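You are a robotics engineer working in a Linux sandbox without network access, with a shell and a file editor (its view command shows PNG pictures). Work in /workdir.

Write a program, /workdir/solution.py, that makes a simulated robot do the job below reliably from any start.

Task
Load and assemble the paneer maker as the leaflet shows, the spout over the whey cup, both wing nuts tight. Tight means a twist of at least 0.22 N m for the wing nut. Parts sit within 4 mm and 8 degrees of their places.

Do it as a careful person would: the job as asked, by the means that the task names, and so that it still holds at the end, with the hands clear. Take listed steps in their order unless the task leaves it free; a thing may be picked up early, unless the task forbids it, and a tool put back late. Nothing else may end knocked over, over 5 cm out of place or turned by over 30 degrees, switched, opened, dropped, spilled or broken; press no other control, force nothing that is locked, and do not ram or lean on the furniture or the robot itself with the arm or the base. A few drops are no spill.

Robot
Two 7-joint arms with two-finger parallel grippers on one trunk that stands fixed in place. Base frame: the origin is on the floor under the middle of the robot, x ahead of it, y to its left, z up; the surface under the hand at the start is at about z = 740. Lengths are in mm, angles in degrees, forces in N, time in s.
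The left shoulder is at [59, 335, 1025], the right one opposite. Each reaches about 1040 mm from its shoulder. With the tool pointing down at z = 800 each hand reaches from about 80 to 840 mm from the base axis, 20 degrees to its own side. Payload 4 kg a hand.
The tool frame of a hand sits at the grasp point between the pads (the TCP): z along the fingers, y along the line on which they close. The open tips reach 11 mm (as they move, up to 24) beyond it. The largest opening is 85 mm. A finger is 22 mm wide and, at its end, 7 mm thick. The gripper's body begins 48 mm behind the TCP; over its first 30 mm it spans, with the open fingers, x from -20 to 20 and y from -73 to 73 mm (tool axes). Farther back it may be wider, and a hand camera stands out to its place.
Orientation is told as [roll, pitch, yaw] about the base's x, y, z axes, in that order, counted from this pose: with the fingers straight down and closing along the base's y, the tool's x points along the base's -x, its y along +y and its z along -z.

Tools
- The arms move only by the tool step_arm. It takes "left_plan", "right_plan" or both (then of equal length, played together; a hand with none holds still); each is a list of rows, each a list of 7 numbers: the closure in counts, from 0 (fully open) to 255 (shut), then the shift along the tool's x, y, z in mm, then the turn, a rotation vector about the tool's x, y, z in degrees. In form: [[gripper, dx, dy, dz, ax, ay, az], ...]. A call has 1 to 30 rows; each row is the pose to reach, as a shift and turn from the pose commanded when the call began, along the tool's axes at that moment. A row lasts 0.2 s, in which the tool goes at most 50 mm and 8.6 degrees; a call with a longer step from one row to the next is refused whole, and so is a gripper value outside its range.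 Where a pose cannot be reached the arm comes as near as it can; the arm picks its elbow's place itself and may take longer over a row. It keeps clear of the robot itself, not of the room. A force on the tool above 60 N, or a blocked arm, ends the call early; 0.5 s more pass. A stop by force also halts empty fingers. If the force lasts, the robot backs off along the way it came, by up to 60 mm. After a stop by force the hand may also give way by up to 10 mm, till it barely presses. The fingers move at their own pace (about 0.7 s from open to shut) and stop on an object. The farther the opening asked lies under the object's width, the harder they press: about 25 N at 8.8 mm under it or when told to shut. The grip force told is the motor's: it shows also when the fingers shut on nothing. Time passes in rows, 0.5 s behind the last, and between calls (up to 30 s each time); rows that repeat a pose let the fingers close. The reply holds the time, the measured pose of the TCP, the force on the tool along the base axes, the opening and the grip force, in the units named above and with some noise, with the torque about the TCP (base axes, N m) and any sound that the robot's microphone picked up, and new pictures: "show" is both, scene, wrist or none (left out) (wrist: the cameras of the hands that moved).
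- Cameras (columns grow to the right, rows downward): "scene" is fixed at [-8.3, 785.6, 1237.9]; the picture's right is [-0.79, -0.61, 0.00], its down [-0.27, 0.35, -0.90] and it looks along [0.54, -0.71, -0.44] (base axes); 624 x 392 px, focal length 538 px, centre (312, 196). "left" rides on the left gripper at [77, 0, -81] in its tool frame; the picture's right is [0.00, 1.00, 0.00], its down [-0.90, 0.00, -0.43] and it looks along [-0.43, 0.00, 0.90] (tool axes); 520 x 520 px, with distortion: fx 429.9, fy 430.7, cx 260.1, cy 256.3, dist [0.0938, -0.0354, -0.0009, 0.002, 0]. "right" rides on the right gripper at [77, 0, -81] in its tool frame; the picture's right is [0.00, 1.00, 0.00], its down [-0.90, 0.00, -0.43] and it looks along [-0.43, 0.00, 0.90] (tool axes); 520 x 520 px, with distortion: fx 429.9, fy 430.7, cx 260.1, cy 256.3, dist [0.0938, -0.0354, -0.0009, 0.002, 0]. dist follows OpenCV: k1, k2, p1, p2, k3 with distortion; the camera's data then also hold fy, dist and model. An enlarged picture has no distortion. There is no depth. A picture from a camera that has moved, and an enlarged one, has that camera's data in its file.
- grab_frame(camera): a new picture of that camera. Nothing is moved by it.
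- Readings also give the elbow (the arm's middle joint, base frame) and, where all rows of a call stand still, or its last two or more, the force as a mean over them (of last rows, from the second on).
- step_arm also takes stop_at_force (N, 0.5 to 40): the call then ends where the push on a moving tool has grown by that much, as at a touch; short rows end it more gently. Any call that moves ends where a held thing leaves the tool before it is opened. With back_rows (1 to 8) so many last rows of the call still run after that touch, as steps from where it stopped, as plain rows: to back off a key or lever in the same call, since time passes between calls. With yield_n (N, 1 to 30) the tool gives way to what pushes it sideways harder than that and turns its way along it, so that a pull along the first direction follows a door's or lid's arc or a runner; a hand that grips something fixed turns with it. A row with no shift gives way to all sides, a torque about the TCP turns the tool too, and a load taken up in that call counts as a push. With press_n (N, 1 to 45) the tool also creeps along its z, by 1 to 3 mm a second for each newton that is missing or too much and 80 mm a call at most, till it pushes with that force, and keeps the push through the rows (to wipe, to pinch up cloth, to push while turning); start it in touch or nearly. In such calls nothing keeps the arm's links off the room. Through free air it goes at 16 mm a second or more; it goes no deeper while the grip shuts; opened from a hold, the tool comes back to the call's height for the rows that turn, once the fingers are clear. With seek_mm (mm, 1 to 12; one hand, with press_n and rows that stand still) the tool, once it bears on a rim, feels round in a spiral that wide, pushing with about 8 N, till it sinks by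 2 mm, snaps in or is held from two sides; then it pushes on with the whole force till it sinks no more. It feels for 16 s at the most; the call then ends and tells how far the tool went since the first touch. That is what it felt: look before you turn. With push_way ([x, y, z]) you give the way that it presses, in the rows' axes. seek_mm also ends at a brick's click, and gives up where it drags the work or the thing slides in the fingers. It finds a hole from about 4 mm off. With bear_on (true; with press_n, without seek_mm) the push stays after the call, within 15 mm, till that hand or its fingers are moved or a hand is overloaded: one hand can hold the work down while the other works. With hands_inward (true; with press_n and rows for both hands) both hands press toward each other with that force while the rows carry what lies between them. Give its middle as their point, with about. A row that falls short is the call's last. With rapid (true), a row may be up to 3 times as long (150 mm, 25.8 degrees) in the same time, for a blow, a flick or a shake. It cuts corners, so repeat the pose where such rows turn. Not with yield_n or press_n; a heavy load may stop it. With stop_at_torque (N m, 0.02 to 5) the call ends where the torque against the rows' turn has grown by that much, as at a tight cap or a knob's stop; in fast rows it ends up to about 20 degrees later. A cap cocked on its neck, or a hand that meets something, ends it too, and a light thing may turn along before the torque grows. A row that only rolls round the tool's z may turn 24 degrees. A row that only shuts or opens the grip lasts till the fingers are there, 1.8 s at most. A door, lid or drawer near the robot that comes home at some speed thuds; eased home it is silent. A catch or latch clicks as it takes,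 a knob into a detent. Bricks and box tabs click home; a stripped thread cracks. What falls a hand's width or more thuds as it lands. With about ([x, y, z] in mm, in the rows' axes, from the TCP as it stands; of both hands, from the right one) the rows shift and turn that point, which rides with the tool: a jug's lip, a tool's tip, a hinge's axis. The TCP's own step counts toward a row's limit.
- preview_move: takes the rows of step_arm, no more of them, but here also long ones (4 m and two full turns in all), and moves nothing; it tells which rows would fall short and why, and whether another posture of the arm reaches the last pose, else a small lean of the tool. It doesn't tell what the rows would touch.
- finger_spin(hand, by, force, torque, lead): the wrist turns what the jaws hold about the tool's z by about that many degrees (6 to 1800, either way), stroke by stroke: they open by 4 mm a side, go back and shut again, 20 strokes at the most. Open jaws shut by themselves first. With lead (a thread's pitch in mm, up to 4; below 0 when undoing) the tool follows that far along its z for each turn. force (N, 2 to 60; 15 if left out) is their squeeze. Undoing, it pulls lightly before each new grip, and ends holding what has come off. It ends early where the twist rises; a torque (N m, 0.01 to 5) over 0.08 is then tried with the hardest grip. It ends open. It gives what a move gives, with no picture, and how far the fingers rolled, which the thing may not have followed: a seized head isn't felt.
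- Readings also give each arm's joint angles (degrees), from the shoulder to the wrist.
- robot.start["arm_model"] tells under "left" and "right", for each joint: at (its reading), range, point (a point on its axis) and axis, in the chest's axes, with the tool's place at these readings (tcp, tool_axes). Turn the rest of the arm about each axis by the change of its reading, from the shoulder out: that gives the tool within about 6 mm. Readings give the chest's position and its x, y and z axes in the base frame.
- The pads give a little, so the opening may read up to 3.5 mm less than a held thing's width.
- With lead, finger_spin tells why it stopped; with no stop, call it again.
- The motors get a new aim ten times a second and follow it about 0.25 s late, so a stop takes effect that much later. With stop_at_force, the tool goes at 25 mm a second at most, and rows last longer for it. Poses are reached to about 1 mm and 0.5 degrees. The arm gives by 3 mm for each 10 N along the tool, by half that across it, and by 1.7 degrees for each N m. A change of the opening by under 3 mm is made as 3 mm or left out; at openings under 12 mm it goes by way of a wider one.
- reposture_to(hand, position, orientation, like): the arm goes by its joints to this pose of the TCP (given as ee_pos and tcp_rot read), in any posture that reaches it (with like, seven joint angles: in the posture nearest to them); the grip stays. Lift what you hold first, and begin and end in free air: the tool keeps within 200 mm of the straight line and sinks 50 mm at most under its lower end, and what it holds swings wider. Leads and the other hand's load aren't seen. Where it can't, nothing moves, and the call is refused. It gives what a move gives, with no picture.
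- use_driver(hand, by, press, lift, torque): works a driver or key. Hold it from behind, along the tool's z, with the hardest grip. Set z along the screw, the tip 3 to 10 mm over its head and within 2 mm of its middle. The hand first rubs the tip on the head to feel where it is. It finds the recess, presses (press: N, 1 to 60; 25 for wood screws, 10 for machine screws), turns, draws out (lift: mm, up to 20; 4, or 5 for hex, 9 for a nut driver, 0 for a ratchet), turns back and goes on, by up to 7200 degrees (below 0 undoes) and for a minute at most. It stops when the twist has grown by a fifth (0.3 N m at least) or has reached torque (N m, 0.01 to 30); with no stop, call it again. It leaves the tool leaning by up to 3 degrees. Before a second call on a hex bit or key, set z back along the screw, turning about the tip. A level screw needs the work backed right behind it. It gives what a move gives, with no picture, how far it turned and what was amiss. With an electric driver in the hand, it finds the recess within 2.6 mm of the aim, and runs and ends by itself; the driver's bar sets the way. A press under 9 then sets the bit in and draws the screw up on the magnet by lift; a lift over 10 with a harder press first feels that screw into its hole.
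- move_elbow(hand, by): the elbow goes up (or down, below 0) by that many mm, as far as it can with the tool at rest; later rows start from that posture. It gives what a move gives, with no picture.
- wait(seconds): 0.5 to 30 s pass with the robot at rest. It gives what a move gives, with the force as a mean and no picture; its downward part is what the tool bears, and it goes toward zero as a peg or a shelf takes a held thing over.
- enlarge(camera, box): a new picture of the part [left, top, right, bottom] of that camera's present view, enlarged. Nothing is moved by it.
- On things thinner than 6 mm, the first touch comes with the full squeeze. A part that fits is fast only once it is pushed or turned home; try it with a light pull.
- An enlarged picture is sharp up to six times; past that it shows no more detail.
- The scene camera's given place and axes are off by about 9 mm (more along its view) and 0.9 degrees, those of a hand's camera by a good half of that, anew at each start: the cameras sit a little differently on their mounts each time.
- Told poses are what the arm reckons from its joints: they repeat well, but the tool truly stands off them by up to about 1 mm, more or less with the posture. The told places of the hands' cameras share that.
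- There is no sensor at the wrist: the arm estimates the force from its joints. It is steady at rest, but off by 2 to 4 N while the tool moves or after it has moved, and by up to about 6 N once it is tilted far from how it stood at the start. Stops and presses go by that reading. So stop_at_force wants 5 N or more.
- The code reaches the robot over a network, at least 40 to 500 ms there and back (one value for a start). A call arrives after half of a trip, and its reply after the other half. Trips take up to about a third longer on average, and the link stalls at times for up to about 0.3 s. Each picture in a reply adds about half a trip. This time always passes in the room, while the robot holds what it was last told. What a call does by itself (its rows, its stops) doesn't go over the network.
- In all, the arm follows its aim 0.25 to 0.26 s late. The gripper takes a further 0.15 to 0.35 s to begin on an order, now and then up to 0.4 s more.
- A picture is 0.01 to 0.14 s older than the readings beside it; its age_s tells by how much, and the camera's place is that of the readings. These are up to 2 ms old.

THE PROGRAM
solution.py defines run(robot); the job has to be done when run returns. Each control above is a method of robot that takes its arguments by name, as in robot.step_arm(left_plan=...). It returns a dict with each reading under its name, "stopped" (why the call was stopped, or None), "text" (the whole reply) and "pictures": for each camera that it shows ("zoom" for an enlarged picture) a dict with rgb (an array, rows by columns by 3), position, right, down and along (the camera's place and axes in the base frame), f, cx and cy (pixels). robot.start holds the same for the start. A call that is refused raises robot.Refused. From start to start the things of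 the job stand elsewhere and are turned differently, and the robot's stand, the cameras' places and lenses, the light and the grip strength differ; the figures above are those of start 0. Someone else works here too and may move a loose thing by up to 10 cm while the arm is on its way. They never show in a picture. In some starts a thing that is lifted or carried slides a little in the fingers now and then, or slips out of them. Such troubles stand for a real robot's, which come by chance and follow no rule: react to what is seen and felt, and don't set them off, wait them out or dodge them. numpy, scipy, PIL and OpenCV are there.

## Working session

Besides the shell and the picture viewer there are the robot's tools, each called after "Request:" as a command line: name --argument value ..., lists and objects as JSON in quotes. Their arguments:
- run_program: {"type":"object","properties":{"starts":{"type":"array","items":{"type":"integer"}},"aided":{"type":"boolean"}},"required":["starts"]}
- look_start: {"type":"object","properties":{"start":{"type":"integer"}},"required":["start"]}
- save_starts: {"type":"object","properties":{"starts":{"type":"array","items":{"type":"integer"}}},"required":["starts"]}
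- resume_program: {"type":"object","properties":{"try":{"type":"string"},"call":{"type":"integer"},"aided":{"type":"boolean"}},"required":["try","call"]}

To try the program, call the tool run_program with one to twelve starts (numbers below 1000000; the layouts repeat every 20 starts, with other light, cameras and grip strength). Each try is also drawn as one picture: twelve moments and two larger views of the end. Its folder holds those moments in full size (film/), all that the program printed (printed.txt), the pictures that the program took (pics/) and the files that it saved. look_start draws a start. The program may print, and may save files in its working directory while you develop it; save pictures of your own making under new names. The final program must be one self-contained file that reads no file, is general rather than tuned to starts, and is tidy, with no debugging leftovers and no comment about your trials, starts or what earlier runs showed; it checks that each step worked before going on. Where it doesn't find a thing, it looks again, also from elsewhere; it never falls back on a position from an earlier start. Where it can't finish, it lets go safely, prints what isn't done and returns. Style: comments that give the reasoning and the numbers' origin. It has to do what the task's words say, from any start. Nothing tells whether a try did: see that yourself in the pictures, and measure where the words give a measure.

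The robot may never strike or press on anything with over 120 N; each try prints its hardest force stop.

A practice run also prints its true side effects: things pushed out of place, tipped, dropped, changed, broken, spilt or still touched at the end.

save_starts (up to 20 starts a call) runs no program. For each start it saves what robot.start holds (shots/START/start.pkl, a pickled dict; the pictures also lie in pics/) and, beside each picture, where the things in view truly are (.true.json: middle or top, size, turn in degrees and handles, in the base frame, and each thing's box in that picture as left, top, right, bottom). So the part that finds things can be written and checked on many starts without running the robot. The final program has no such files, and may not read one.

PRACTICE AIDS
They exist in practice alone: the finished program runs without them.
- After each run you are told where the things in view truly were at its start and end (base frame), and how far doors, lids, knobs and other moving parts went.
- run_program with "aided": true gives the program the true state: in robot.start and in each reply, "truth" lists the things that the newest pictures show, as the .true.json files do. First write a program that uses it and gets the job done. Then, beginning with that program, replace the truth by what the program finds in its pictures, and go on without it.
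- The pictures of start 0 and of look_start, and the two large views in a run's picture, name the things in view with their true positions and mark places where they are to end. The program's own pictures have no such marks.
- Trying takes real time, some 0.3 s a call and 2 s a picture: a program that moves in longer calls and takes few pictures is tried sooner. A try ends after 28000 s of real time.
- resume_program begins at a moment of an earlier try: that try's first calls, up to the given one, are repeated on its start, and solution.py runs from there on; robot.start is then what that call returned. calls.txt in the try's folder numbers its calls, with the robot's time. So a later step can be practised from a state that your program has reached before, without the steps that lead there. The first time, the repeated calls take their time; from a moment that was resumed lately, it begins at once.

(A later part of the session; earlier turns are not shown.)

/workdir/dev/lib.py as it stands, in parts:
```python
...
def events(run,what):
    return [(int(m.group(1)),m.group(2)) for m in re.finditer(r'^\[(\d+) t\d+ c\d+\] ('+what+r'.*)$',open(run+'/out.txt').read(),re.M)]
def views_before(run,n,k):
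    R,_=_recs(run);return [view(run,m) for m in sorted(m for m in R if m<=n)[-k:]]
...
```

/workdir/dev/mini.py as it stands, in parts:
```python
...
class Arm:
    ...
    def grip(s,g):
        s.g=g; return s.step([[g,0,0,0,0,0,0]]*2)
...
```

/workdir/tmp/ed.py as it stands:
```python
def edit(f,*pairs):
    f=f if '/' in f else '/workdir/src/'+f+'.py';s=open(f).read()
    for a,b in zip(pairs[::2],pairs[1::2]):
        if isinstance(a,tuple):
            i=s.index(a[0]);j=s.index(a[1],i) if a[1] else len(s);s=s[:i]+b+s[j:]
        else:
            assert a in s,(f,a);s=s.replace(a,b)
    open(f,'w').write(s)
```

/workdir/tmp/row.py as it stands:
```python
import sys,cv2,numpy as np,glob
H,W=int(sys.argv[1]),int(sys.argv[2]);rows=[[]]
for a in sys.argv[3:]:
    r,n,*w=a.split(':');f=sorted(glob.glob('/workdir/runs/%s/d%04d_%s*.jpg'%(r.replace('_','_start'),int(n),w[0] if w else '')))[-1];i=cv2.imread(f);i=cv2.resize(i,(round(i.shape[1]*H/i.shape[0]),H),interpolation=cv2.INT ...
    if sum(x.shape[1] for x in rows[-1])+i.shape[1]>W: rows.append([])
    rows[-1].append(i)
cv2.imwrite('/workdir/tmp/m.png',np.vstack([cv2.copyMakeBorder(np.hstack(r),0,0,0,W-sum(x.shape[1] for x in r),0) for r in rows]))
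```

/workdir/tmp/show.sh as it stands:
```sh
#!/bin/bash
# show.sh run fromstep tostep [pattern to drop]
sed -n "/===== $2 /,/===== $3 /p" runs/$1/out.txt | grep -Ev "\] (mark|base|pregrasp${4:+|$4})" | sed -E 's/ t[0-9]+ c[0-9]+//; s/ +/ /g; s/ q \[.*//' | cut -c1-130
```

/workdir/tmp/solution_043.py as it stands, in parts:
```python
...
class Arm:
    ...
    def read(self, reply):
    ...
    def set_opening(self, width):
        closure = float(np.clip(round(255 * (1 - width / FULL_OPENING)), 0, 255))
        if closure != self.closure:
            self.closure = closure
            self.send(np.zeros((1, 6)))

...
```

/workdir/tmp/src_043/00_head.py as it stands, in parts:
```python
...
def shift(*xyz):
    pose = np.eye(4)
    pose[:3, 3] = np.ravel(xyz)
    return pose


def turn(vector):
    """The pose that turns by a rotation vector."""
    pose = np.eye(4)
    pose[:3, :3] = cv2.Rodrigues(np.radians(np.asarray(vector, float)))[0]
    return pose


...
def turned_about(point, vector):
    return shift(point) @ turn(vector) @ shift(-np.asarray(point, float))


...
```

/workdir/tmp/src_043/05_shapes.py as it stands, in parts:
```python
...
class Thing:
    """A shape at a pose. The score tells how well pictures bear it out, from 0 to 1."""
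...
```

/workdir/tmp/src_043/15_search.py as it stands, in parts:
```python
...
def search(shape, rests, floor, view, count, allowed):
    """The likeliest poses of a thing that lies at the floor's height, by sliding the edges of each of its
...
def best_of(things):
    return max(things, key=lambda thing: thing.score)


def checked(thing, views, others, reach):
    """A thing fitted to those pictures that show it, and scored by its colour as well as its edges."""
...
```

Request:
resume_program --try "042_start218" --call 181

```text
start 218: the program ran to its end; ended at 525 s after 121 calls; force stops 0; side effects: none; picture: runs/045_start218/film.png
truly, at the start (base frame, mm): paneer maker base middle [661.0, -63.0, 846.0], turned -1.0 degrees; drip dish middle [776.0, 313.0, 758.0], turned -164.0 degrees; whey cup middle [641.0, -433.0, 762.0], turned -92.0 degrees; drain disc middle [542.0, 229.0, 754.0], turned -112.0 degrees; cake of curd middle [643.0, 272.0, 758.0], turned -83.0 degrees; drain disc middle [520.0, 111.0, 750.0], turned 132.0 degrees; cake of curd middle [652.0, 191.0, 758.0], turned -83.0 degrees; cheese hoop middle [792.0, 147.0, 781.0], turned -52.0 degrees; follower middle [622.0, 105.0, 768.0], turned -83.0 degrees; press bar middle [799.0, -447.0, 756.0], turned 54.0 degrees; spring seat middle [801.0, -283.0, 752.0], turned 54.0 degrees; press spring middle [526.0, -442.0, 765.0], turned -172.0 degrees; thick washer middle [683.0, -279.0, 752.0], turned -92.0 degrees; spring seat middle [618.0, -293.0, 754.0], turned -123.0 degrees; press spring middle [525.0, -321.0, 765.0], turned -107.0 degrees; thick washer middle [677.0, -367.0, 752.0], turned -107.0 degrees
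truly, at the end (base frame, mm): paneer maker base middle [661.0, -63.0, 846.0], turned -1.0 degrees; drip dish middle [662.0, -49.0, 798.0], turned -1.0 degrees; whey cup middle [660.0, -122.0, 774.0], turned -15.0 degrees; drain disc middle [661.0, -38.0, 798.0], turned -157.0 degrees; cake of curd middle [647.0, 271.0, 758.0], turned -83.0 degrees; drain disc middle [519.0, 111.0, 750.0], turned 132.0 degrees; cake of curd middle [652.0, 191.0, 758.0], turned -83.0 degrees; cheese hoop middle [792.0, 147.0, 781.0], turned -52.0 degrees; follower middle [622.0, 105.0, 768.0], turned -83.0 degrees; press bar middle [799.0, -447.0, 756.0], turned 54.0 degrees; thick washer middle [683.0, -279.0, 752.0], turned -92.0 degrees; spring seat middle [618.0, -293.0, 754.0], turned -123.0 degrees; press spring middle [525.0, -321.0, 765.0], turned -107.0 degrees; thick washer middle [677.0, -367.0, 752.0], turned -107.0 degrees; wing nut middle [538.0, -375.0, 758.0], turned 10.0 degrees; wing nut middle [540.0, -287.0, 758.0], turned 170.0 degrees
44.6
   42.8/19.8 | 45.9/7.1 | 45.6/0.9 | 45.3/3.1
   45.6/2.4! | 45.6/1.8 | 45.6/1.5 | 45.6/2.0
   41.5/16.1 | 47.7/0.9 | 47.1/0.1 | 45.6/2.1
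   41.5/17.6 | 45.0/4.6 | 45.9/6.4 | 45.0/0.0
   45.6/3.2 | 45.3/2.4 | 45.3/1.9 | 45.3/1.9
   45.6/1.9! | 45.6/1.9 | 45.6/1.4 | 45.6/1.8
43.3
   42.5/19.8 | 44.3/3.8 | 44.0/2.4 | 44.0/3.5
   42.8/4.3 | 42.8/4.6 | 42.8/4.6 | 42.8/4.2
   40.9/16.8 | 44.0/3.3 | 44.0/2.9 | 44.0/2.8
   40.3/17.0 | 44.0/4.6 | 53.3/0.1 | 42.8/3.8
   45.3/2.4! | 53.3/0.0 | 46.8/0.0 | 43.1/7.7
   40.9/17.7 | 44.0/4.4 | 45.3/3.7 | 43.7/2.6
45.6
   45.6/1.7 | 45.6/1.0 | 45.6/1.5 | 45.6/1.8
   45.9/1.5 | 45.9/0.7 | 45.9/0.9 | 45.9/1.1
   46.5/1.4! | 46.5/0.6 | 46.5/0.3 | 46.5/0.6
   45.9/1.8 | 45.9/1.0 | 45.9/1.2 | 45.9/1.5
   45.9/1.7! | 45.6/1.1 | 45.6/0.6 | 45.9/1.1
   46.5/0.9! | 46.5/1.0 | 46.5/0.6 | 46.5/0.7
48
   48.4/0.2 | 48.4/0.0 | 48.4/0.0 | 48.4/0.3
   48.4/0.1 | 48.4/0.1 | 48.4/0.0 | 48.4/0.0
   48.4/0.0 | 48.4/0.0 | 48.4/0.1 | 48.4/0.1
   48.4/0.0 | 48.4/0.0 | 48.4/0.1 | 48.4/0.1
   48.4/0.0 | 48.4/0.0 | 48.4/0.1 | 48.4/0.1
   48.4/0.1 | 48.4/0.1 | 48.4/0.0 | 48.4/0.0
```

```bash
cd /workdir && cat > solution.py <<'EOF'
import numpy as np
def run(robot):
    side = 'left'
    def go(w, dz=0.0, n=1, **o):
        c = float(round(255*(1-w/85.2)))
        r = robot.step_arm(**{side+'_plan': [[c, -0.176*dz*(i+1)/n, 0, dz*(i+1)/n, 0, 0, 0] for i in range(n)]}, **o)
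        return r
    def s(r):
        return '%.1f/%.1f%s' % (r[side+'_gripper_width'], r[side+'_gripper_force'], '!' if r['stopped'] else '')
    for w in (49.4, 48.4, 47.6):
        print(w)
        for k in range(7):
            out = [s(go(w))] + [s(robot.wait(seconds=0.5)) for _ in range(2)]
            go(63.6)
            print('  ', ' | '.join(out))
    for w in (40, 36, 30, 20):
        print(w, s(go(w)), s(robot.wait(seconds=1)), s(robot.wait(seconds=1)))
    go(63.6)
    go(63.6, -60, 4, show='wrist')
EOF
```

```text
(no output)
```

Request:
resume_program --try "042_start218" --call 181

```text
start 218: the program ran to its end; ended at 504 s after 98 calls; force stops 0; side effects: pp curd0 broken; picture: runs/046_start218/film.png
truly, at the start (base frame, mm): paneer maker base middle [661.0, -63.0, 846.0], turned -1.0 degrees; drip dish middle [776.0, 313.0, 758.0], turned -164.0 degrees; whey cup middle [641.0, -433.0, 762.0], turned -92.0 degrees; drain disc middle [542.0, 229.0, 754.0], turned -112.0 degrees; cake of curd middle [643.0, 272.0, 758.0], turned -83.0 degrees; drain disc middle [520.0, 111.0, 750.0], turned 132.0 degrees; cake of curd middle [652.0, 191.0, 758.0], turned -83.0 degrees; cheese hoop middle [792.0, 147.0, 781.0], turned -52.0 degrees; follower middle [622.0, 105.0, 768.0], turned -83.0 degrees; press bar middle [799.0, -447.0, 756.0], turned 54.0 degrees; spring seat middle [801.0, -283.0, 752.0], turned 54.0 degrees; press spring middle [526.0, -442.0, 765.0], turned -172.0 degrees; thick washer middle [683.0, -279.0, 752.0], turned -92.0 degrees; spring seat middle [618.0, -293.0, 754.0], turned -123.0 degrees; press spring middle [525.0, -321.0, 765.0], turned -107.0 degrees; thick washer middle [677.0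, -367.0, 752.0], turned -107.0 degrees
truly, at the end (base frame, mm): paneer maker base middle [661.0, -63.0, 846.0], turned -1.0 degrees; drip dish middle [662.0, -49.0, 798.0], turned -1.0 degrees; whey cup middle [660.0, -122.0, 774.0], turned -15.0 degrees; drain disc middle [661.0, -38.0, 798.0], turned -157.0 degrees; cake of curd middle [645.0, 270.0, 758.0], turned -83.0 degrees; drain disc middle [520.0, 111.0, 750.0], turned 132.0 degrees; cake of curd middle [652.0, 191.0, 758.0], turned -83.0 degrees; cheese hoop middle [792.0, 147.0, 781.0], turned -52.0 degrees; follower middle [622.0, 105.0, 768.0], turned -83.0 degrees; press bar middle [799.0, -447.0, 756.0], turned 54.0 degrees; thick washer middle [683.0, -279.0, 752.0], turned -92.0 degrees; spring seat middle [618.0, -293.0, 754.0], turned -123.0 degrees; press spring middle [525.0, -321.0, 765.0], turned -107.0 degrees; thick washer middle [677.0, -367.0, 752.0], turned -107.0 degrees; wing nut middle [538.0, -375.0, 758.0], turned 10.0 degrees; wing nut middle [540.0, -287.0, 758.0], turned 170.0 degrees
49.4
   49.9/1.0 | 49.6/0.7 | 49.6/0.6
   49.9/1.1! | 49.9/0.6 | 49.9/0.6
   49.3/2.4 | 48.7/1.2 | 48.7/1.0
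   49.3/2.4 | 48.7/1.5 | 48.7/1.7
   48.7/2.0 | 48.7/1.5 | 48.7/1.8
   49.9/1.1! | 49.9/0.7 | 49.9/0.5
   48.4/18.5 | 49.9/0.8 | 49.9/0.8
48.4
   48.7/3.0 | 48.4/1.4 | 48.4/2.0
   49.3/2.1 | 48.7/1.1 | 48.7/0.8
   49.3/0.8! | 49.3/1.3 | 49.3/0.9
   48.7/2.0 | 48.7/1.8 | 48.7/1.8
   49.3/0.3! | 49.3/1.0 | 49.3/0.1
   48.4/1.6 | 48.4/1.4 | 48.4/1.3
   49.3/1.6 | 48.7/1.1 | 48.7/1.3
47.6
   48.7/0.9! | 46.8/17.7 | 46.8/18.3
   49.9/5.8! | 48.0/0.3 | 48.7/1.6
   47.7/3.9 | 48.4/0.8 | 48.4/1.3
   48.4/2.9 | 48.0/1.7 | 48.0/1.6
   46.5/19.3 | 48.7/0.9 | 48.4/1.0
   47.7/3.5 | 47.1/2.4 | 47.1/1.8
   48.0/2.2 | 48.0/2.2 | 48.0/1.8
40 42.5/8.9 42.5/8.3 42.5/8.3
36 38.8/8.3 38.8/9.8 38.8/9.1
30 34.1/13.3 34.1/13.3 34.1/12.8
20 30.7/22.6 27.9/20.4 26.4/21.1
```

```bash
cd /workdir && cp tmp/solution_043.py solution.py && python3 - <<'EOF'
import sys; sys.path.insert(0,'/workdir/tmp')
from ed import edit
edit('60_worker',
'''        if grip.soft and self.squeeze < 1.6:      # cakes differ; 3 mm is the jaws' least step
            self.set_opening(grip.ask - 3.1)
''','''        if grip.soft and self.calm_squeeze() < 1.1:      # cakes differ; 3 mm is the jaws' least step
            self.set_opening(grip.ask - 3.1)
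            self.calm_squeeze()
''',
'''    def reluctance(self, grasp):''','''    def calm_squeeze(self):
        """The squeeze on curd, which takes a moment to yield; meanwhile the jaws may hunt to and fro."""
        for _ in range(8):
            before = self.opening
            self.read(self.robot.wait(seconds=0.5))
            if abs(self.opening - before) < 0.8 and self.squeeze < 5:
                break
        return self.squeeze

    def reluctance(self, grasp):''')
EOF
cat src/15_search.py src/07_parts.py
```

```text
# ---------------------------------------------------------------- finding things in a picture

# True things score 0.3 to 0.8, and grain or shadows that chance to fit stay under 0.2.
GLIMPSED, SEEN = 0.13, 0.22


def direction_maps(view, shape, cell):
    """For eight directions, how strong an edge there is in or beside each cell of the picture."""
    xx, xy, yy = np.moveaxis(view.edge_field(shape.outline_only), -1, 0)
    strength = (xx + yy) / (xx + yy + 9.0 ** 2)
    angle = np.arctan2(2 * xy, xx - yy)
    window = np.ones((cell + cell // 2 | 1,) * 2, np.uint8)
    maps = np.array([cv2.dilate(strength * ramp(np.cos(angle - k * np.pi / 4), 0.5, 0.9), window)
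                     [cell // 2::cell, cell // 2::cell] for k in range(8)])
    return maps - 0.8 * maps.mean(0)       # clutter has edges in all directions, and proves nothing


def search(shape, rests, floor, view, count, allowed):
    """The likeliest poses of a thing that lies at the floor's height, by sliding the edges of each of its
    resting poses over the picture. allowed tells for places in a view whether the thing can be there."""
    scale = view.scale_at(view.at_height((FRAME / 2, FRAME / 2), floor))
    cell = max(1, round(shape.step * scale))
    maps = direction_maps(view, shape, cell)
    size, rim = maps.shape[1], int(2 * shape.radius * scale / cell) + 2
    maps = np.pad(maps, ((0, 0), (rim, rim), (rim, rim)))
    pixels = np.dstack(np.meshgrid(*[np.arange(size) * cell + cell // 2] * 2))
    suits = cv2.resize(COLOURS[shape.colour](*np.moveaxis(view.tints, -1, 0)), (size, size), interpolation=cv2.INTER_AREA)
    suits = ramp(cv2.GaussianBlur(suits, (0, 0), 0.45 * shape.radius * scale / cell), 0.02, 0.15)
    places = view.at_height(np.dstack(np.meshgrid(*[np.arange(4, FRAME, 8)] * 2)).reshape(-1, 2), floor + 8)
    suits *= cv2.resize(allowed(places, view).reshape(FRAME // 8, -1).astype(np.float32), (size, size))
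    heights = [floor - carry(rest, shape.skin - shape.middle)[:, 2].min() for rest in rests]

    def resting(index, pixel):
        return shift(view.at_height(pixel, heights[index])) @ rests[index] @ shift(-shape.middle)

    # A thing looks different across a wide picture, so each tile of some 17 degrees gets its own edges.
    best, which = np.zeros((size, size), np.float32), np.zeros((size, size), int)
    cuts = np.linspace(0, size, int(np.ceil(FRAME / view.focal / 0.3)) + 1).astype(int)
    for (top, bottom), (left, right) in itertools.product(itertools.pairwise(cuts), repeat=2):
        tile = np.s_[top:bottom, left:right]
        if suits[tile].max() < 0.5:
            continue
        centre = np.average(pixels[tile].reshape(-1, 2), 0, suits[tile].ravel())
        for index in range(len(rests)):
            pose = resting(index, centre)
            points, ways = shape.edges(carry(inverse(pose), view.eye))
            start = view.project(carry(pose, points))
            along = unit(view.project(carry(pose, points + 0.1 * ways)) - start)
            some = distinct(start, along, 1.5 * cell)
            doubled = 2 * np.arctan2(along[:, 1], along[:, 0])
            directions = np.round(doubled * 4 / np.pi + 4).astype(int) % 8
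            offsets = np.round((start - centre) / cell).clip(-rim, rim).astype(int) + rim
            # The edges along the thing and those across it must both be there.
            lengthwise = np.cos(doubled - np.angle(np.exp(1j * doubled[some]).sum())) > 0
            score = 1.0
            for group in (some[lengthwise[some]], some[~lengthwise[some]]):
                group = group[::len(group) // 32 + 1]
                total = sum(maps[k, top + y:bottom + y, left + x:right + x]
                            for k, (x, y) in zip(directions[group].tolist(), offsets[group].tolist()))
                score = score * np.sqrt(np.maximum(total, 0) / max(len(group), 1))
            which[tile][score > best[tile]] = index
            best[tile] = np.maximum(best[tile], score)
    best *= suits
    found = []
    while len(found) < count and best.max() > 0.12:
        row, column = np.unravel_index(best.argmax(), best.shape)
        found.append(Thing(shape, resting(which[row, column], pixels[row, column]), float(best.max())))
        cv2.circle(best, (int(column), int(row)), int(0.6 * shape.radius * scale / cell), 0, -1)
    return found


def colour_match(thing, view, others=()):
    """The share of the pixels under a thing that have its colour."""
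    middle, radius = thing.middle, thing.shape.radius
    grid = np.dstack(np.meshgrid(*[np.linspace(-1, 1, 30)] * 2)).reshape(-1, 2)
    pixels = view.project(middle) + grid * radius * view.scale_at(middle)
    rays, distance = view.rays(pixels), length(middle - view.eye)
    back = inverse(thing.pose)
    hit = thing.shape.blocks(carry(back, view.eye + rays * (distance + 2 * radius)), carry(back, view.eye))
    hit &= view.shows(view.eye + rays * (distance - radius / 2), others)
    return float(COLOURS[thing.shape.colour](*sample(view.tints, pixels[None])[0][hit].T).mean()) if hit.any() else 0.0


def best_of(things):
    return max(things, key=lambda thing: thing.score)


def checked(thing, views, others, reach):
    """A thing fitted to those pictures that show it, and scored by its colour as well as its edges."""
    views = [view for view in views if view.shows(thing.skin[::3]).mean() > (0.6 if thing.shape in PARTS else 0.15)]
    if not views:
        return Thing(thing.shape, thing.pose)
    if thing.shape in PARTS:
        thing = fit(thing, views, others, reach, (10, 10, 8, 20, 20, 20))
    else:      # base and boards stand level on the table
        thing = fit(Thing(thing.shape, shift(*thing.pose[:2, 3], TABLE) @ turn(heading(thing.pose[:, 0]) * EZ)),
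                    views, others, reach, (15, 15, 0.05, 0.01, 0.01, 5))
    thing.score *= max(ramp(colour_match(thing, view, view.in_line(thing, others)), 0.1, 0.7) for view in views)
    return thing


def sightings(kind, rests, floor, views, others, allowed):
    """Things of a kind in the pictures, best first. Each is checked in all pictures of the same camera."""
    def in_sight(places, view):
        return allowed(places, view) & view.shows(places, others)

    found = [(thing, view.camera) for view in views for thing in search(kind, rests, floor, view, kind.count + 1, in_sight)]
    found = [checked(thing, [view for view in views if view.camera is camera], others, 3 + 2 * kind.step)
             for thing, camera in sorted(found, key=lambda pair: -pair[0].score)[:4 * kind.count + 3]]
    return sorted(found, key=lambda thing: -thing.score)


def spout_checked(dish, views, others):
    """The dish, turned till its spout fits: the rims fit at any heading, and outweigh it."""
    poses = dish.pose @ np.array(headed(range(0, 360, 4)))
    spout = best_of(fit(Thing(SPOUT, pose), views, others, 3, (3, 0.5, 0.5, 0.5, 0.5, 3), pose[:3, :3]) for pose in poses)
    turned = heading(carry(inverse(dish.pose), spout.middle)) - heading(SPOUT.middle)
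    return Thing(DISH, dish.pose @ turn(turned * EZ), dish.score * ramp(spout.score, 0.1, 0.2))


def recognise(guess, views, others):
    """The exact pose of a part in close pictures from two sides; afresh if the guess does not fit well."""
    kind = guess.shape
    found = [checked(guess, views, others, 4)]
    if found[0].score < 0.45 or kind is NUT:      # a nut has many poses that fit by half
        found += [checked(start, views, others, 4) for view in views
                  for start in search(kind, kind.rests + kind.spills, max(TABLE, guess.skin[:, 2].min()), view, 2,
                                      lambda places, view: view.shows(places))]
    if kind is BAR:      # its long edges fit anywhere along it
        found += [checked(Thing(BAR, best_of(found).pose @ shift(x, 0, 0)), views, others, 2.5) for x in range(-24, 25, 4)]
    seen = checked(checked(best_of(found), views, others, 2.5), views, others, 1.2)
    lean = swing(seen.pose[:3, 2], EZ * np.sign(seen.pose[2, 2]))
    if length(lean) < 10:      # a small part's tilt is uncertain by some degrees, and most things lie flat
        flat = fit(Thing(kind, turned_about(seen.middle, lean) @ seen.pose), views, others, 2, (10, 10, 8, 0.01, 0.01, 20))
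        if flat.score > 0.9 * fit(seen, views, others, 0, (1,) * 6).score:
            seen.pose = flat.pose
    return spout_checked(seen, views, others) if kind is DISH else seen


# ---------------------------------------------------------------- the paneer maker
# Sizes as measured on the parts. Each has its origin in the middle of its underside, z up.

TABLE, BOARD_THICKNESS = 740.0, 10.0
SLAB_TOP, PEDESTAL_TOP, SHOULDER_TOP, POST_TOP = 20.0, 50.0, 138.0, 212.0
PEDESTAL_AT, RING_AT = np.array([0.0, 25.0]), np.array([0.0, -58.0])
POSTS_AT = np.array([[80.0, 25.0], [-80.0, 25.0]])
PINS_AT = 49.8 * level([45, 135, 225, 315])[:, :2]      # round the dish
DISH_FLOOR, THREAD = 3.5, 27.0      # the floor's thickness, and the length of a post's thread
HUB_RADIUS = 7.7
WING = np.array([(7.3, 3), (14, 3.8), (19.8, 11.5), (19.3, 17.6), (17.2, 19.7), (12.6, 19.4), (7.3, 11)])


def leaning(*rings):
    """Orientations of a round part: for each (tilt, count), so many directions of that tilt."""
    return [turn(tilt * way) for tilt, count in rings for way in level(np.arange(count) * 360 / count)]


def headed(headings, firsts=(np.eye(4),)):
    return [turn(a * EZ) @ first for first in firsts for a in headings]


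ALL_ROUND = np.array(headed(np.arange(0, 360, 7.5)))
EITHER_WAY = np.array(headed((0, 180)))
ONE_WAY = np.array(headed((0,)))


class Kind(Shape):
    """A kind of thing. rests: the orientations in which it is laid out, flat or propped on a board's edge.
    spills: those that it can have after a fall. twins: the turns after which it looks the same."""

    def __init__(self, name, count, colour, solids, rests, spills=(), twins=ALL_ROUND, either_end_up=False):
        super().__init__(*solids, outline_only=colour == "red")
        self.name, self.count, self.colour, self.rests, self.spills = name, count, colour, rests, list(spills)
        self.twins, self.either_end_up = twins, either_end_up


BASE = Kind("base", 1, "wood",
            [box((-105, 105), (-95, 95), (0, SLAB_TOP)),
             Tube(53.8, SLAB_TOP, PEDESTAL_TOP, bevel=0.6, at=PEDESTAL_AT),
             Tube(25.5, SLAB_TOP, SLAB_TOP + 6, bore=22.6, at=RING_AT),
             *[Tube(2.6, PEDESTAL_TOP, PEDESTAL_TOP + 8.5, at=PEDESTAL_AT + at) for at in PINS_AT],
             *[Tube(7, SLAB_TOP, SHOULDER_TOP, at=at) for at in POSTS_AT],
             *[Tube(4, SHOULDER_TOP, POST_TOP, bevel=1, at=at) for at in POSTS_AT]],
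            headed(range(0, 360, 5)))
CURD_BOARD = Kind("curd board", 1, "green", [box((-140, 140), (-125, 125), (0, BOARD_THICKNESS))],
                  headed(range(-24, 25, 3)))
SPRING_BOARD = Kind("spring board", 1, "wood",
                    [*CURD_BOARD.solids, *[Tube(3.3, BOARD_THICKNESS, 22, at=(-100, y)) for y in (30, 85)]],
                    CURD_BOARD.rests)
CUP = Kind("whey cup", 1, "steel", [Tube(20.5, 0.5, 24.5, bore=18.9), Tube(20, 0, 2)],
           leaning((0, 1), (18, 8)), leaning((40, 12), (90, 24), (180, 1)))
DISH = Kind("drip dish", 1, "steel",
            [Tube(46, 0, 15.5, bore=43.4), Tube(43.4, 0, DISH_FLOOR), box((-8, 8), (-68, -45), (0, DISH_FLOOR)),
             box((-9.8, -8), (-68, -45), (0, 11)), box((8, 9.8), (-68, -45), (0, 11))],
            headed(range(0, 360, 12), leaning((0, 1), (12, 4))), headed(range(0, 360, 12), leaning((24, 6))), ONE_WAY)
DISC = Kind("drain disc", 2, "blue", [Tube(26.8, 0, 8)],
            leaning((0, 1), (18, 8)), leaning((40, 12), (65, 16)), either_end_up=True)
CAKE = Kind("cake of curd", 2, "white", [Tube(25.7, 0, 15.5)],
            DISC.rests, leaning((40, 12), (65, 16), (90, 13)), either_end_up=True)
HOOP = Kind("cheese hoop", 1, "white", [Tube(31, 0, 62, bore=27.9, bore_bevel=0.9)],
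            leaning((0, 1), (10, 6), (20, 12)), leaning((75, 24), (90, 25)), either_end_up=True)
FOLLOWER = Kind("follower", 1, "yellow", [Tube(26.8, 0, 8, bevel=0.6), Tube(13, 8, 26), Tube(24.8, 26, 36, bevel=0.6)],
                HOOP.rests, leaning((40, 12), (90, 24), (180, 1)))
BAR = Kind("press bar", 1, "wood",
           [box((-100, 100), (-16, 16), (0, 14)), *[Tube(4.95, 0, 14, at=(x, 0)) for x, _ in POSTS_AT]],
           headed(range(0, 180, 4)), headed(range(0, 360, 4), [turn(8 * EY), turn(20 * EY), turn(90 * EX)]),
           EITHER_WAY, either_end_up=True)
SEAT = Kind("spring seat", 2, "black", [Tube(13, 0, 8, bore=4.6, bore_bevel=0.8)],
            leaning((0, 1), (25, 8), (42, 12), (60, 16)), leaning((90, 9)), either_end_up=True)
SPRING = Kind("press spring", 2, "red", [Tube(8.3, 0, 30, bevel=1.3)],
              leaning((0, 1), (25, 6), (65, 12), (90, 15)), either_end_up=True)
WASHER = Kind("thick washer", 2, "brass", [Tube(11.5, 0, 5, bore=4.6, bore_bevel=0.5)],
              SEAT.rests, SEAT.spills, either_end_up=True)
NUT = Kind("wing nut", 2, "steel",
           [Tube(HUB_RADIUS, 0, 11.5, bore=4.2, bore_bevel=0.8),
            *[Prism(WING, -1.8, 1.8, side @ turn(90 * EX)) for side in EITHER_WAY]],
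           headed(range(0, 180, 12)) + headed(range(0, 360, 12), [turn(90 * EX)]),
           headed(range(0, 180, 15), leaning((25, 6), (180, 1)))
           + headed(range(0, 360, 15), [tilt @ turn(90 * EX) for tilt in leaning((25, 6))] + [turn(45 * EX)]),
           EITHER_WAY)
LAID_OUT = {CURD_BOARD: [DISH, HOOP, FOLLOWER, DISC, CAKE], SPRING_BOARD: [BAR, CUP, SPRING, SEAT, WASHER, NUT]}
PARTS = LAID_OUT[CURD_BOARD] + LAID_OUT[SPRING_BOARD]

RING = Shape(Tube(25.5, 0, 6, bore=22.6))
PINS = Shape(*[Tube(2.6, 0, 8.5, at=at) for at in PINS_AT])
SPOUT = Shape(*DISH.solids[2:])
POST_TIP = Shape(Tube(4, -THREAD, 0, bevel=1))
LEAFLET = Shape(box((-222, 222), (0, 312), (-3, 0)))
WALL = Shape(box((-1500, 1500), (-500, 0), (0, 2500)))
TABLE_TOP = Thing(Shape(box((0, 1500), (-1500, 1500), (-50, 0))), shift(0, 0, TABLE))
```

```bash
cd /workdir && cat src/40_bench.py; cat dev/lib.py
```

```text
# ---------------------------------------------------------------- what goes where

class Place:
    """Where something is to sit: its pose on the base, or on the table if it is only put aside.
    entry: how far above that pose it comes free. guides: the places of the things that it is centred on.
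    spins: the turns about z that do not matter."""

    def __init__(self, kind, at, height, entry=0, guides=(), spins=ALL_ROUND, frame=None):
        self.kind, self.pose, self.entry = kind, shift(*at, height), entry
        self.guides, self.spins, self.on_base = guides, spins, frame is None
        if not self.on_base:
            self.pose = frame @ self.pose

    @property
    def on_post(self):
        return any(guide.kind is POST_TIP for guide in self.guides)


# Features of the base that are sharper to see than its rounded wood.
AT_RING = Place(RING, RING_AT, SLAB_TOP)
AT_PINS = Place(PINS, PEDESTAL_AT, PEDESTAL_TOP)
AT_TIPS = [Place(POST_TIP, at, POST_TOP) for at in POSTS_AT]


def leaflet_steps():
    """The places in the leaflet's order. The heights add up from the parts' thicknesses."""
    def on_posts(kind, height):
        return [Place(kind, at, height, POST_TOP - height, [tip]) for at, tip in zip(POSTS_AT, AT_TIPS)]

    cup = Place(CUP, RING_AT, SLAB_TOP + 2.5, 4, [AT_RING])
    dish = Place(DISH, PEDESTAL_AT, PEDESTAL_TOP, 8.5, [AT_PINS], ONE_WAY)      # unturned, the spout is over the cup
    first = Place(DISC, PEDESTAL_AT, 53.5, 12, [dish, AT_PINS])
    second = Place(DISC, PEDESTAL_AT, 77.5, 2, [first])
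    hoop = Place(HOOP, PEDESTAL_AT, 53.5, 48, [first, second])      # it clears the discs by just 0.9 mm
    return [cup, dish, first, Place(CAKE, PEDESTAL_AT, 61.5, 4, [first]),
            second, Place(CAKE, PEDESTAL_AT, 85.5, 2, [first, second]),
            hoop, Place(FOLLOWER, PEDESTAL_AT, 101.5, 14, [hoop]),
            Place(BAR, PEDESTAL_AT, SHOULDER_TOP, POST_TOP - SHOULDER_TOP, AT_TIPS, EITHER_WAY),
            *on_posts(SEAT, 152), *on_posts(SPRING, 160), *on_posts(WASHER, 190),
            *on_posts(NUT, POST_TOP - 9)]      # a nut slides 9 mm onto its post before the thread begins


PLACES = leaflet_steps()


class Bench:
    """What stands on the table, as last seen."""

    def __init__(self):
        self.leaflet = self.base = None
        self.boards = []
        # A wall stands at the table's right end. Till its place is known, the arm keeps near its shoulder's line.
        self.wall = Thing(WALL, shift(0, -SHOULDER[1] - 180, 0))
        self.marks = {}       # the base's features, by their places
        self.fitted = {}      # the part at each place that is done
        self.loose = []       # the other parts
        self.doubts = []      # sightings that a close look did not bear out
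        self.searched = []    # spots that have been searched since a part was last taken

    @property
    def firm(self):
        return [thing for thing in (TABLE_TOP, *self.boards, self.leaflet, self.base, *self.fitted.values()) if thing]

    def things(self, but=None):
        return [thing for thing in (*self.firm, *self.loose) if thing is not but]

    def blockers(self, but=None):
        """The things that can hide others."""
        return [thing for thing in self.things(but) if thing not in (TABLE_TOP, *self.boards)]

    def place_wall(self):
        """The table ends 205 mm beyond the spring board; 20 mm of that are kept as a margin."""
        self.wall.pose = self.boards[1].pose @ shift(0, -SPRING_BOARD.half_size[1] - 185, -TABLE)

    def from_edge(self, points):
        """How far points are from the table's front edge, which is 55 mm before the spring board."""
        return carry(inverse(self.boards[1].pose), points)[..., 0] + SPRING_BOARD.half_size[0] + 55

    def on_table(self, points):
        return self.from_edge(points) > 0

    def floors(self):
        """The heights at which a part can lie, each with a test for points 8 mm over it: the table with its
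        boards, the base's slab and pedestal, and the top of what is stacked there."""
        def on_base(points):
            return np.min([thing.distance(points) for thing in (self.base, *stack)], 0) < 14

        stack = [part for place, part in self.fitted.items() if length(place.pose[:2, 3] - PEDESTAL_AT) < 1]
        heights = [TABLE + SLAB_TOP, TABLE + PEDESTAL_TOP + 2] + [part.skin[:, 2].max() for part in stack[-1:]]
        return [(TABLE + 6, self.on_table)] + [(height, on_base) for height in heights]

    def at(self, place):
        """The feature or part at a place: as measured, or else where it should be."""
        return (self.marks | self.fitted).get(place) or Thing(place.kind, self.goal(place))

    def guides(self, place):
        return [self.at(guide) for guide in place.guides]

    def goal(self, place):
        if not place.on_base:
            return place.pose
        goal = self.base.pose @ place.pose
        # Errors would add up along the stack, so the pins have a say for each of its layers.
        guides = self.guides(place) + ([self.at(AT_PINS)] if place.kind in (DISC, CAKE) else [])
        if guides:
            goal[:2, 3] = np.mean([guide.pose[:2, 3] for guide in guides], 0)
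        return goal

    def move_base(self, base):
        for thing in (*self.marks.values(), *self.fitted.values()):
            thing.pose = base.pose @ inverse(self.base.pose) @ thing.pose
        self.base = base

    def sits(self, place, part):
        """The task allows 4 mm and 8 degrees. Some of that is left for the error of measuring, and more
        for what the hoop has to go over."""
        off = inverse(self.goal(place)) @ part.pose
        turned = tilt_of(off) if place.spins is ALL_ROUND else np.linalg.norm(turn_vector(off @ place.spins), axis=1).min()
        aside = length(off[:2, 3]) * (1.5 if part.shape in (DISC, CAKE) else 1)
        return part.score > SEEN and max(aside, length(off[:3, 3])) < 3.2 and turned < 6.5

    def count_as_fitted(self, place, part):
        """A fitted part lies flat on what is under it, so only its place in plan view is taken from pictures."""
        pose = shift(*part.pose[:2, 3], self.goal(place)[2, 3]) @ turn(heading(part.pose[:, 0]) * EZ)
        self.fitted[place] = Thing(part.shape, shift((part.middle - carry(pose, part.shape.middle)) * [1, 1, 0]) @ pose, part.score)

    def wanted(self, kind):
        """How many parts of a kind are not yet fitted."""
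        return kind.count - sum(part.shape is kind for part in self.fitted.values())

    def take_stock(self, found):
        """Keep the likeliest of the known and the newly found loose parts, one to a spot."""
        def girth(part):
            return part.shape.half_size[:2].min()

        def same_spot(one, other):
            if BAR in (one.shape, other.shape) or other in self.fitted.values():
                return one.gap([other]) < -3 or length(one.middle - other.middle) < 6
            return length((one.middle - other.middle)[:2]) < 0.7 * (girth(one) + girth(other))

        for part in found:
            part.score *= 0.6 ** sum(doubt.shape is part.shape and same_spot(doubt, part) for doubt in self.doubts)
        candidates, self.loose = sorted(found + self.loose, key=lambda part: -part.score), []
        for part in candidates:
            if (part.score > GLIMPSED and sum(other.shape is part.shape for other in self.loose) < self.wanted(part.shape)
                    and not any(same_spot(part, other) for other in (*self.loose, *self.fitted.values()))
                    and abs(part.gap(self.firm)) < 9):      # it has to lie on something
                self.loose.append(part)

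    def roomy_first(self, part, poses, spins, near):
        """Places at those poses that leave room round a part: the roomy ones first, and of those the nearest,
        unless a part could easily fall off the table there."""
        spots = [Place(part.shape, (0, 0), 0, 2, spins=spins, frame=pose) for pose in poses]
        room = {spot: Thing(part.shape, spot.pose).gap(self.blockers(part)) for spot in spots}
        return sorted((spot for spot in spots if room[spot] > 8),
                      key=lambda spot: (length(spot.pose[:3, 3] - near) + 300 * ramp(room[spot], FAR, 8)
                                        + 150 * ramp(self.from_edge(spot.pose[:3, 3]), 190, 60)))

    def free_spots(self, part, near, lying=None):
        """Places on the boards for a part: upright, or else lying at the given pose over the board."""
        kind = part.shape
        x, y = CURD_BOARD.half_size[:2] - 5 - (kind.half_size[1::-1] if kind is BAR else kind.radius)
        rest, spins = (turn(90 * EZ), kind.twins if kind is BAR else ALL_ROUND) if lying is None else (lying, ONE_WAY)
        poses = [board.pose @ shift(*at, BOARD_THICKNESS) @ rest
                 for board in self.boards for at in itertools.product(spaced(-x, x, 30), spaced(-y, y, 30))]
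        return self.roomy_first(part, poses, spins, near)

    def edge_spots(self, nut, near):
        """Places where a lying nut has a wing's end out over a board's edge. With the hub 14 mm from the edge,
        it rolls by 22 degrees till that wing rests on it."""
        x, y = CURD_BOARD.half_size[:2]
        poses = [board.pose @ turn(side * EZ) @ shift(along, edge - 14, BOARD_THICKNESS + HUB_RADIUS)
                 @ turn(68 * EX) @ end @ turn(90 * EY) @ shift(-NUT.middle)
                 for board in self.boards for side, edge in ((0, y), (90, x), (180, y), (270, x))
                 for along in range(-90, 91, 45) for end in EITHER_WAY]
        return self.roomy_first(nut, poses, EITHER_WAY, near)
import glob,pickle,os,re,sys,json,time
exec(''.join(open(f).read() for f in sorted(glob.glob('/workdir/src/*.py'))))
np.set_printoptions(suppress=True,precision=2,linewidth=170)
def records(run):
    out=[]
    with open(run+'/views.pkl','rb') as f:
        while True:
            try: out.append(pickle.load(f))
            except EOFError: break
    files=[f for f in sorted(glob.glob(run+'/pics/*.png'),key=lambda f:int(os.path.basename(f).split('_')[0])) if not os.path.basename(f).startswith('000')]
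    if len(files)!=len(out): print('count',len(files),len(out))
    for r,f in zip(out,files): r['file']=f
    return out
def states(run): return {i:(n,s) for i,n,s in map(eval,open(run+'/states.txt'))}
def run_of(i): return glob.glob(f'/workdir/runs/00[678]_start{i}')[0]
@functools.cache
def _recs(run): return {r['n']:r for r in records(run)},[_cam(c) for c in states(run)[min(states(run))][1]['cal']]
def view(run,n):
    R,cal=_recs(run);r=R[n];c=cal[r['cam']=='right']
    a=_arm(run,r['cam']);a.joints=[q for m,s,q in _jl(run) if m<=n and s==r['cam']][-1]
    return View(dict(r['pic'],rgb=cv2.imread(r['file'])[:,:,::-1]),c,r['w'],shift_and_turn(a.zero_errors@a.joint_motions()))
@functools.cache
def _arm(run,side): return job_at(run,min(states(run))).workers[side=='right']
@functools.cache
def _jl(run):
    return [(int(l.split()[1]),'left' if 'left' in l.split('=>')[0] else 'right',np.array(eval(re.search(r'joint angles: (\[[^\]]*\])',l).group(1)))) for l in open(run+'/calls_full.txt') if 'ee_pos' in l]
exec(open('/workdir/dev/tr.py').read())
def _plan(j,p,pl,ws):
    P=next(filter(None,j.plans(p,pl,ws)),None)
    if not P: raise Setback('noway')
    return P
Job.plan=_plan
class Fake:
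    start=pickle.load(open('/workdir/shots/0/start.pkl','rb'))
def job_at(run,i):
    j=Job(Fake);_restore(j,states(run)[i][1]);return j
def truth_of(i): return json.load(open(f'/workdir/shots/{i%20}/pics/000_scene.true.json'))['things']
def plane_pic(v,T,xr,yr,k,step=10):
    xs=np.arange(xr[0],xr[1],1/k);ys=np.arange(yr[1],yr[0],-1/k)
    P=np.dstack([*np.meshgrid(xs,ys),np.zeros((len(ys),len(xs)))]);uv=v.project(carry(T,P)).astype('f4')
    im=cv2.remap(v.rgb[:,:,::-1],uv[...,0],uv[...,1],cv2.INTER_CUBIC)
    for x in range(int(np.ceil(xr[0]/step))*step,xr[1],step):
        for y in range(int(np.ceil(yr[0]/step))*step,yr[1],step):
            cv2.circle(im,(int((x-xr[0])*k),int((yr[1]-y)*k)),1,(255,255,0),-1)
        if x%(2*step)==0:cv2.putText(im,str(x),(int((x-xr[0])*k)-8,10),0,.35,(0,255,255))
    for y in range(int(np.ceil(yr[0]/step))*step,yr[1],step): cv2.putText(im,str(y),(0,int((yr[1]-y)*k)+3),0,.35,(0,255,255))
    return im
def hcat(ims):
    H=max(i.shape[0] for i in ims);return np.hstack([cv2.copyMakeBorder(i,0,H-i.shape[0],0,4,0) for i in ims])
def vcat(ims):
    W=max(i.shape[1] for i in ims);return np.vstack([cv2.copyMakeBorder(i,0,4,0,W-i.shape[1],0) for i in ims])
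def grid(ims,c): return vcat([hcat(ims[i:i+c]) for i in range(0,len(ims),c)])
def events(run,what):
    return [(int(m.group(1)),m.group(2)) for m in re.finditer(r'^\[(\d+) t\d+ c\d+\] ('+what+r'.*)$',open(run+'/out.txt').read(),re.M)]
def views_before(run,n,k):
    R,_=_recs(run);return [view(run,m) for m in sorted(m for m in R if m<=n)[-k:]]
def pose_at(run,n):
    L=[l for l in open(run+'/calls_full.txt') if 'ee_pos' in l and int(l.split()[1])<=n][-1]
    g=lambda k:eval(re.search(k+r': (\[[^\]]*\]|[-\d.]+)',L).group(1))
    P=shift(g('ee_pos'));P[:3,:3]=Rotation.from_euler('xyz',g('tcp_rot'),degrees=True).as_matrix()
    return P@FINGERS_DOWN,g('gripper_width'),np.array(g('joint angles'))
def vec(l,key): return np.array(re.search(re.escape(key)+r' \[([^\]]*)\]',l).group(1).split(),float)
def examined(run,n):
    l=[l for m,l in events(run,'examine') if m==n][0];K=[k for k in PARTS if k.name in l][0]
    m=np.array(re.search(r'\[([^\]]*)\]',l).group(1).split(),float);V=views_before(run,n,2)
    c=best_of(checked(Thing(K,shift(m)@r@shift(-K.middle)),V,[],3) for r in K.rests+K.spills[::3])
    return right_way_up(checked(checked(c,V,[],2.5),V,[],1.2))
def why_route(w,end):
    def parts(p):
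        o=round(w.opening);T=w.bench.things()
        return min((round(t.gap([x]),1),n,getattr(x.shape,'name','wall' if x is w.wall else 'other')) for n,t in zip(('fing','body','arm','load'),(Thing(fingers(o),p),Thing(hand_body(o),p),w.forearm(p),*w.load(p))) for x in T)
    print('start',parts(w.aim),'end',parts(end),end[:3,3],w.posture(end)[0].round(),'lee %.0f'%w.leeway(end)[0])
    for h in(890,995,1100):
        c=[w.aim,w.raised(w.aim,h),w.raised(end,h),end]
        print(h,[min(map(parts,L)) if (L:=w.way(a,b,40)) else 'lee %.0f'%w.leeway(between(a,b,40)).min() for a,b in itertools.pairwise(c)])
def replay(run,step,n):
    j=job_at(run,step);p=examined(run,n);b=j.bench
    b.loose=[t for t in b.loose if t not in sorted((t for t in b.loose if t.shape is p.shape),key=lambda t:length(t.middle-p.middle))[:1]]+[p];j.worker=j.nearest_worker(p.middle)
    return j,p
```

```bash
cd /workdir && export OMP_NUM_THREADS=1 OPENBLAS_NUM_THREADS=1 && cat > tmp/fl.py <<'EOF'
exec(open('/workdir/dev/lib.py').read())
for K in (CUP,FOLLOWER):
  out=[]
  for run in sorted(glob.glob('/workdir/runs/04[23]_*')):
    E=[(n,l) for n,l in events(run,'examine') if K.name in l]
    for n,l in (E[:4] if '235' in run else E[:1]):
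        m=np.array(re.search(r'\[([^\]]*)\]',l).group(1).split(),float);V=views_before(run,n,2)
        s=[checked(checked(Thing(K,shift(m)@r@shift(-K.middle)),V,[],4),V,[],2).score for r in (np.eye(4),turn(180*EX))]
        out.append('%s %.2f/%.2f'%(run[-3:],*s))
  print(K.name,' | '.join(out))
EOF
python3 tmp/fl.py; tmp/show.sh 043_start235 0 1 | cut -c1-150 | head -20;  python3 tmp/row.py 300 1200 043_235:91 && echo ok
```

```text
whey cup 134 0.66/0.50 | 175 0.66/0.54 | 203 0.64/0.58 | 205 0.51/0.44 | 207 0.74/0.61 | 216 0.68/0.57 | 217 0.65/0.55 | 218 0.78/0.63 | 219 0.68/0.57 | 212 0.76/0.62 | 220 0.59/0.50 | 221 0.76/0.61 | 222 0.63/0.54 | 224 0.77/0.63 | 226 0.77/0.61 | 228 0.74/0.40 | 229 0.66/0.55 | 230 0.67/0.55 | 231 0.74/0.61 | 233 0.61/0.53 | 235 0.64/0.52 | 235 0.69/0.54 | 235 0.61/0.52 | 235 0.69/0.59
follower 134 0.47/0.26 | 175 0.51/0.22 | 203 0.51/0.22 | 205 0.50/0.15 | 207 0.48/0.25 | 216 0.51/0.22 | 217 0.48/0.28 | 218 0.54/0.22 | 219 0.48/0.27 | 212 0.49/0.23 | 220 0.52/0.23 | 221 0.51/0.24 | 222 0.52/0.25 | 224 0.52/0.24 | 226 0.52/0.23 | 228 0.55/0.26 | 229 0.55/0.25 | 230 0.52/0.26 | 231 0.53/0.25 | 233 0.49/0.21
[75] step ===== 0 whey cup
[83] examine whey cup s=0.64 [ 589.2 -380.1 762. ] tilt 0 moved [ 0.39 -0.43 -0.24] gap -0.2
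[83] plan right cost 0.1 direct H [-0. 0. 32.8] lean 0 tilts 0 0 sweep 6.0
Trying again: the whey cup is no longer where it was.
[91] examine whey cup s=0.54 [ 560.6 -370.9 762.5] tilt 180 moved [-28.59 9.2 0.51] gap 0.3
[91] plan right cost 0.0 DRAG [10. 0. 0.] tilt 0
[101] examine whey cup s=0.52 [ 566.5 -370.8 762.5] tilt 180 moved [-4.07 0.16 -0.03] gap 0.2
[101] plan right cost 0.0 DRAG [10. 0. 0.] tilt 0
[111] examine whey cup s=0.58 [ 572.9 -370.1 763.2] tilt 180 moved [-3.61 0.71 0.7 ] gap 0.9
Trying again: there is no way to take the whey cup.
[115] examine whey cup s=0.51 [ 572.7 -370. 762.9] tilt 180 moved [-0.23 0.08 -0.28] gap 0.7
Trying again: there is no way to take the whey cup.
[119] examine whey cup s=0.52 [ 572.8 -370. 763.1] tilt 180 moved [ 0.09 -0.05 0.18] gap 0.8
Trying again: there is no way to take the whey cup.
[123] examine whey cup s=0.55 [ 572.6 -370. 762.8] tilt 180 moved [-0.13 0.06 -0.34] gap 0.5
Trying again: there is no way to take the whey cup.
[127] examine whey cup s=0.54 [ 572.8 -370. 763. ] tilt 180 moved [ 0.13 -0.04 0.25] gap 0.8
Trying again: there is no way to take the whey cup.
[131] examine whey cup s=0.54 [ 572.8 -369.9 762.8] tilt 180 moved [-0. 0.11 -0.2 ] gap 0.6
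Trying again: there is no way to take the whey cup.
ok
```

```bash
cd /workdir && python3 - <<'EOF'
import sys; sys.path.insert(0,'/workdir/tmp')
from ed import edit
edit('15_search',
'''    seen = checked(checked(best_of(found), views, others, 2.5), views, others, 1.2)
''','''    if kind in (CUP, FOLLOWER):      # their outlines fit either way up
        found += [checked(Thing(kind, best_of(found).pose @ turned_about(kind.middle, 180 * EX)), views, others, 4)]
    seen = checked(checked(best_of(found), views, others, 2.5), views, others, 1.2)
''')
EOF
cat tmp/why.sh; tmp/why.sh 043 | cut -c1-330 | grep -E "220|228" -A3 | head -30; tmp/show.sh 043_start220 9 10 | cut -c1-130 | head -60
```

```text
#!/bin/bash
for d in runs/$1_start*; do echo "${d#runs/}: $(grep -E '^(Trying|FAILED|Stopped|The hand|[A-Za-z]*Error)' $d/out.txt | sed -E 's/Trying again: (the )?//; s/\.$//' | cut -c1-70 | uniq -c | sed -E 's/^ +1 //; s/^ +//' | tr '\n' ';')"; done
043_start220: spring seat is not in the fingers;7 spring seat is not where it seemed to be;
043_start221: 
043_start222: 
043_start224: 
--
043_start228: cheese hoop is not in the fingers;cheese hoop is no longer where it was;thick washer is not in the fingers;2 thick washer is no longer where it was;wing nut is not in the fingers;
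043_start229: cake of curd is not in the fingers;
043_start230: drain disc is no longer where it was;drain disc is not where it seemed to be;wing nut is not in the fingers;
043_start231: drain disc is no longer where it was;drain disc is not where it seemed to be;wing nut does not go into its place;
[306] step ===== 9 spring seat
[310] examine spring seat s=0.79 [ 465.1 -230.5 753. ] tilt 0 moved [-0.11 0.07 0.42] gap -1.0
[310] plan right cost 1.6 direct H [-0. 0. 25.31] lean 0 tilts 0 0 sweep 6.0
[315] grip left 0.0 w 25.6 g 30.2 miss [-0.09 0.11 0.09] F [ 0.6 1.4 -0.4]
Trying again: the spring seat is not in the fingers.
[329] survey [ 465. -230. 788.]
 spring seat s=0.44 [357.9 -30.3 773.1] tilt 93 gap 0.0
 spring seat s=0.42 [ 465.3 -230.8 753.9] tilt 2 gap -0.6
[333] examine spring seat s=0.19 [351.1 -26.3 766.7] tilt 80 moved [-6.78 4.07 -6.45] gap -2.2
Trying again: the spring seat is not where it seemed to be.
[345] survey [358. -30. 773.]
 spring seat s=0.42 [ 465.3 -230.8 753.9] tilt 2 gap -0.6
 spring seat s=0.35 [493.9 48.1 802.3] tilt 91 gap -1.4
[349] examine spring seat s=0.20 [494.3 46.8 797. ] tilt 88 moved [ 0.31 -1.33 -5.37] gap -6.0
Trying again: the spring seat is not where it seemed to be.
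[361] survey [494. 48. 802.]
 spring seat s=0.42 [ 465.3 -230.8 753.9] tilt 2 gap -0.6
 spring seat s=0.41 [523.3 -0.8 803.4] tilt 37 gap -0.6
[366] examine spring seat s=0.01 [507.6 3. 800.6] tilt 50 moved [-15.61 3.8 -2.75] gap -1.9
Trying again: the spring seat is not where it seemed to be.
[370] examine spring seat s=0.72 [ 465.3 -231.2 753.5] tilt 0 moved [ 0.01 -0.49 -0.43] gap -0.5
[370] plan right cost 1.6 direct H [-0. 0. 25.31] lean 0 tilts 0 0 sweep 6.0
[375] grip left 0.0 w 24.1 g 26.0 miss [ 0.55 -0.1 -0.39] F [-0.3 1.7 0.3]
[380] hold spring seat s=0.63 d [-1.9 0.29 -0.03] r [ 0.02 0.61 -0. ]
[380] goal s= 0.73 d(tool) [-0.63 0.14 -0.72]
[382] lower (0, 0) left 57.6 of 60.0 miss [-0.15 0.53 57.85] F [-0.3 4. -1. ] stopped in row 9 (
[385] lower (-1, 0) left 0.0 of 60.0 miss [-0.6 -1.41 1.34] F [0.8 2.1 2.5] 
[394] inspect spring seat s=0.60 off [1.08 0.23 1.01] tilt 0.0
[394] step ===== 10 spring seat
```

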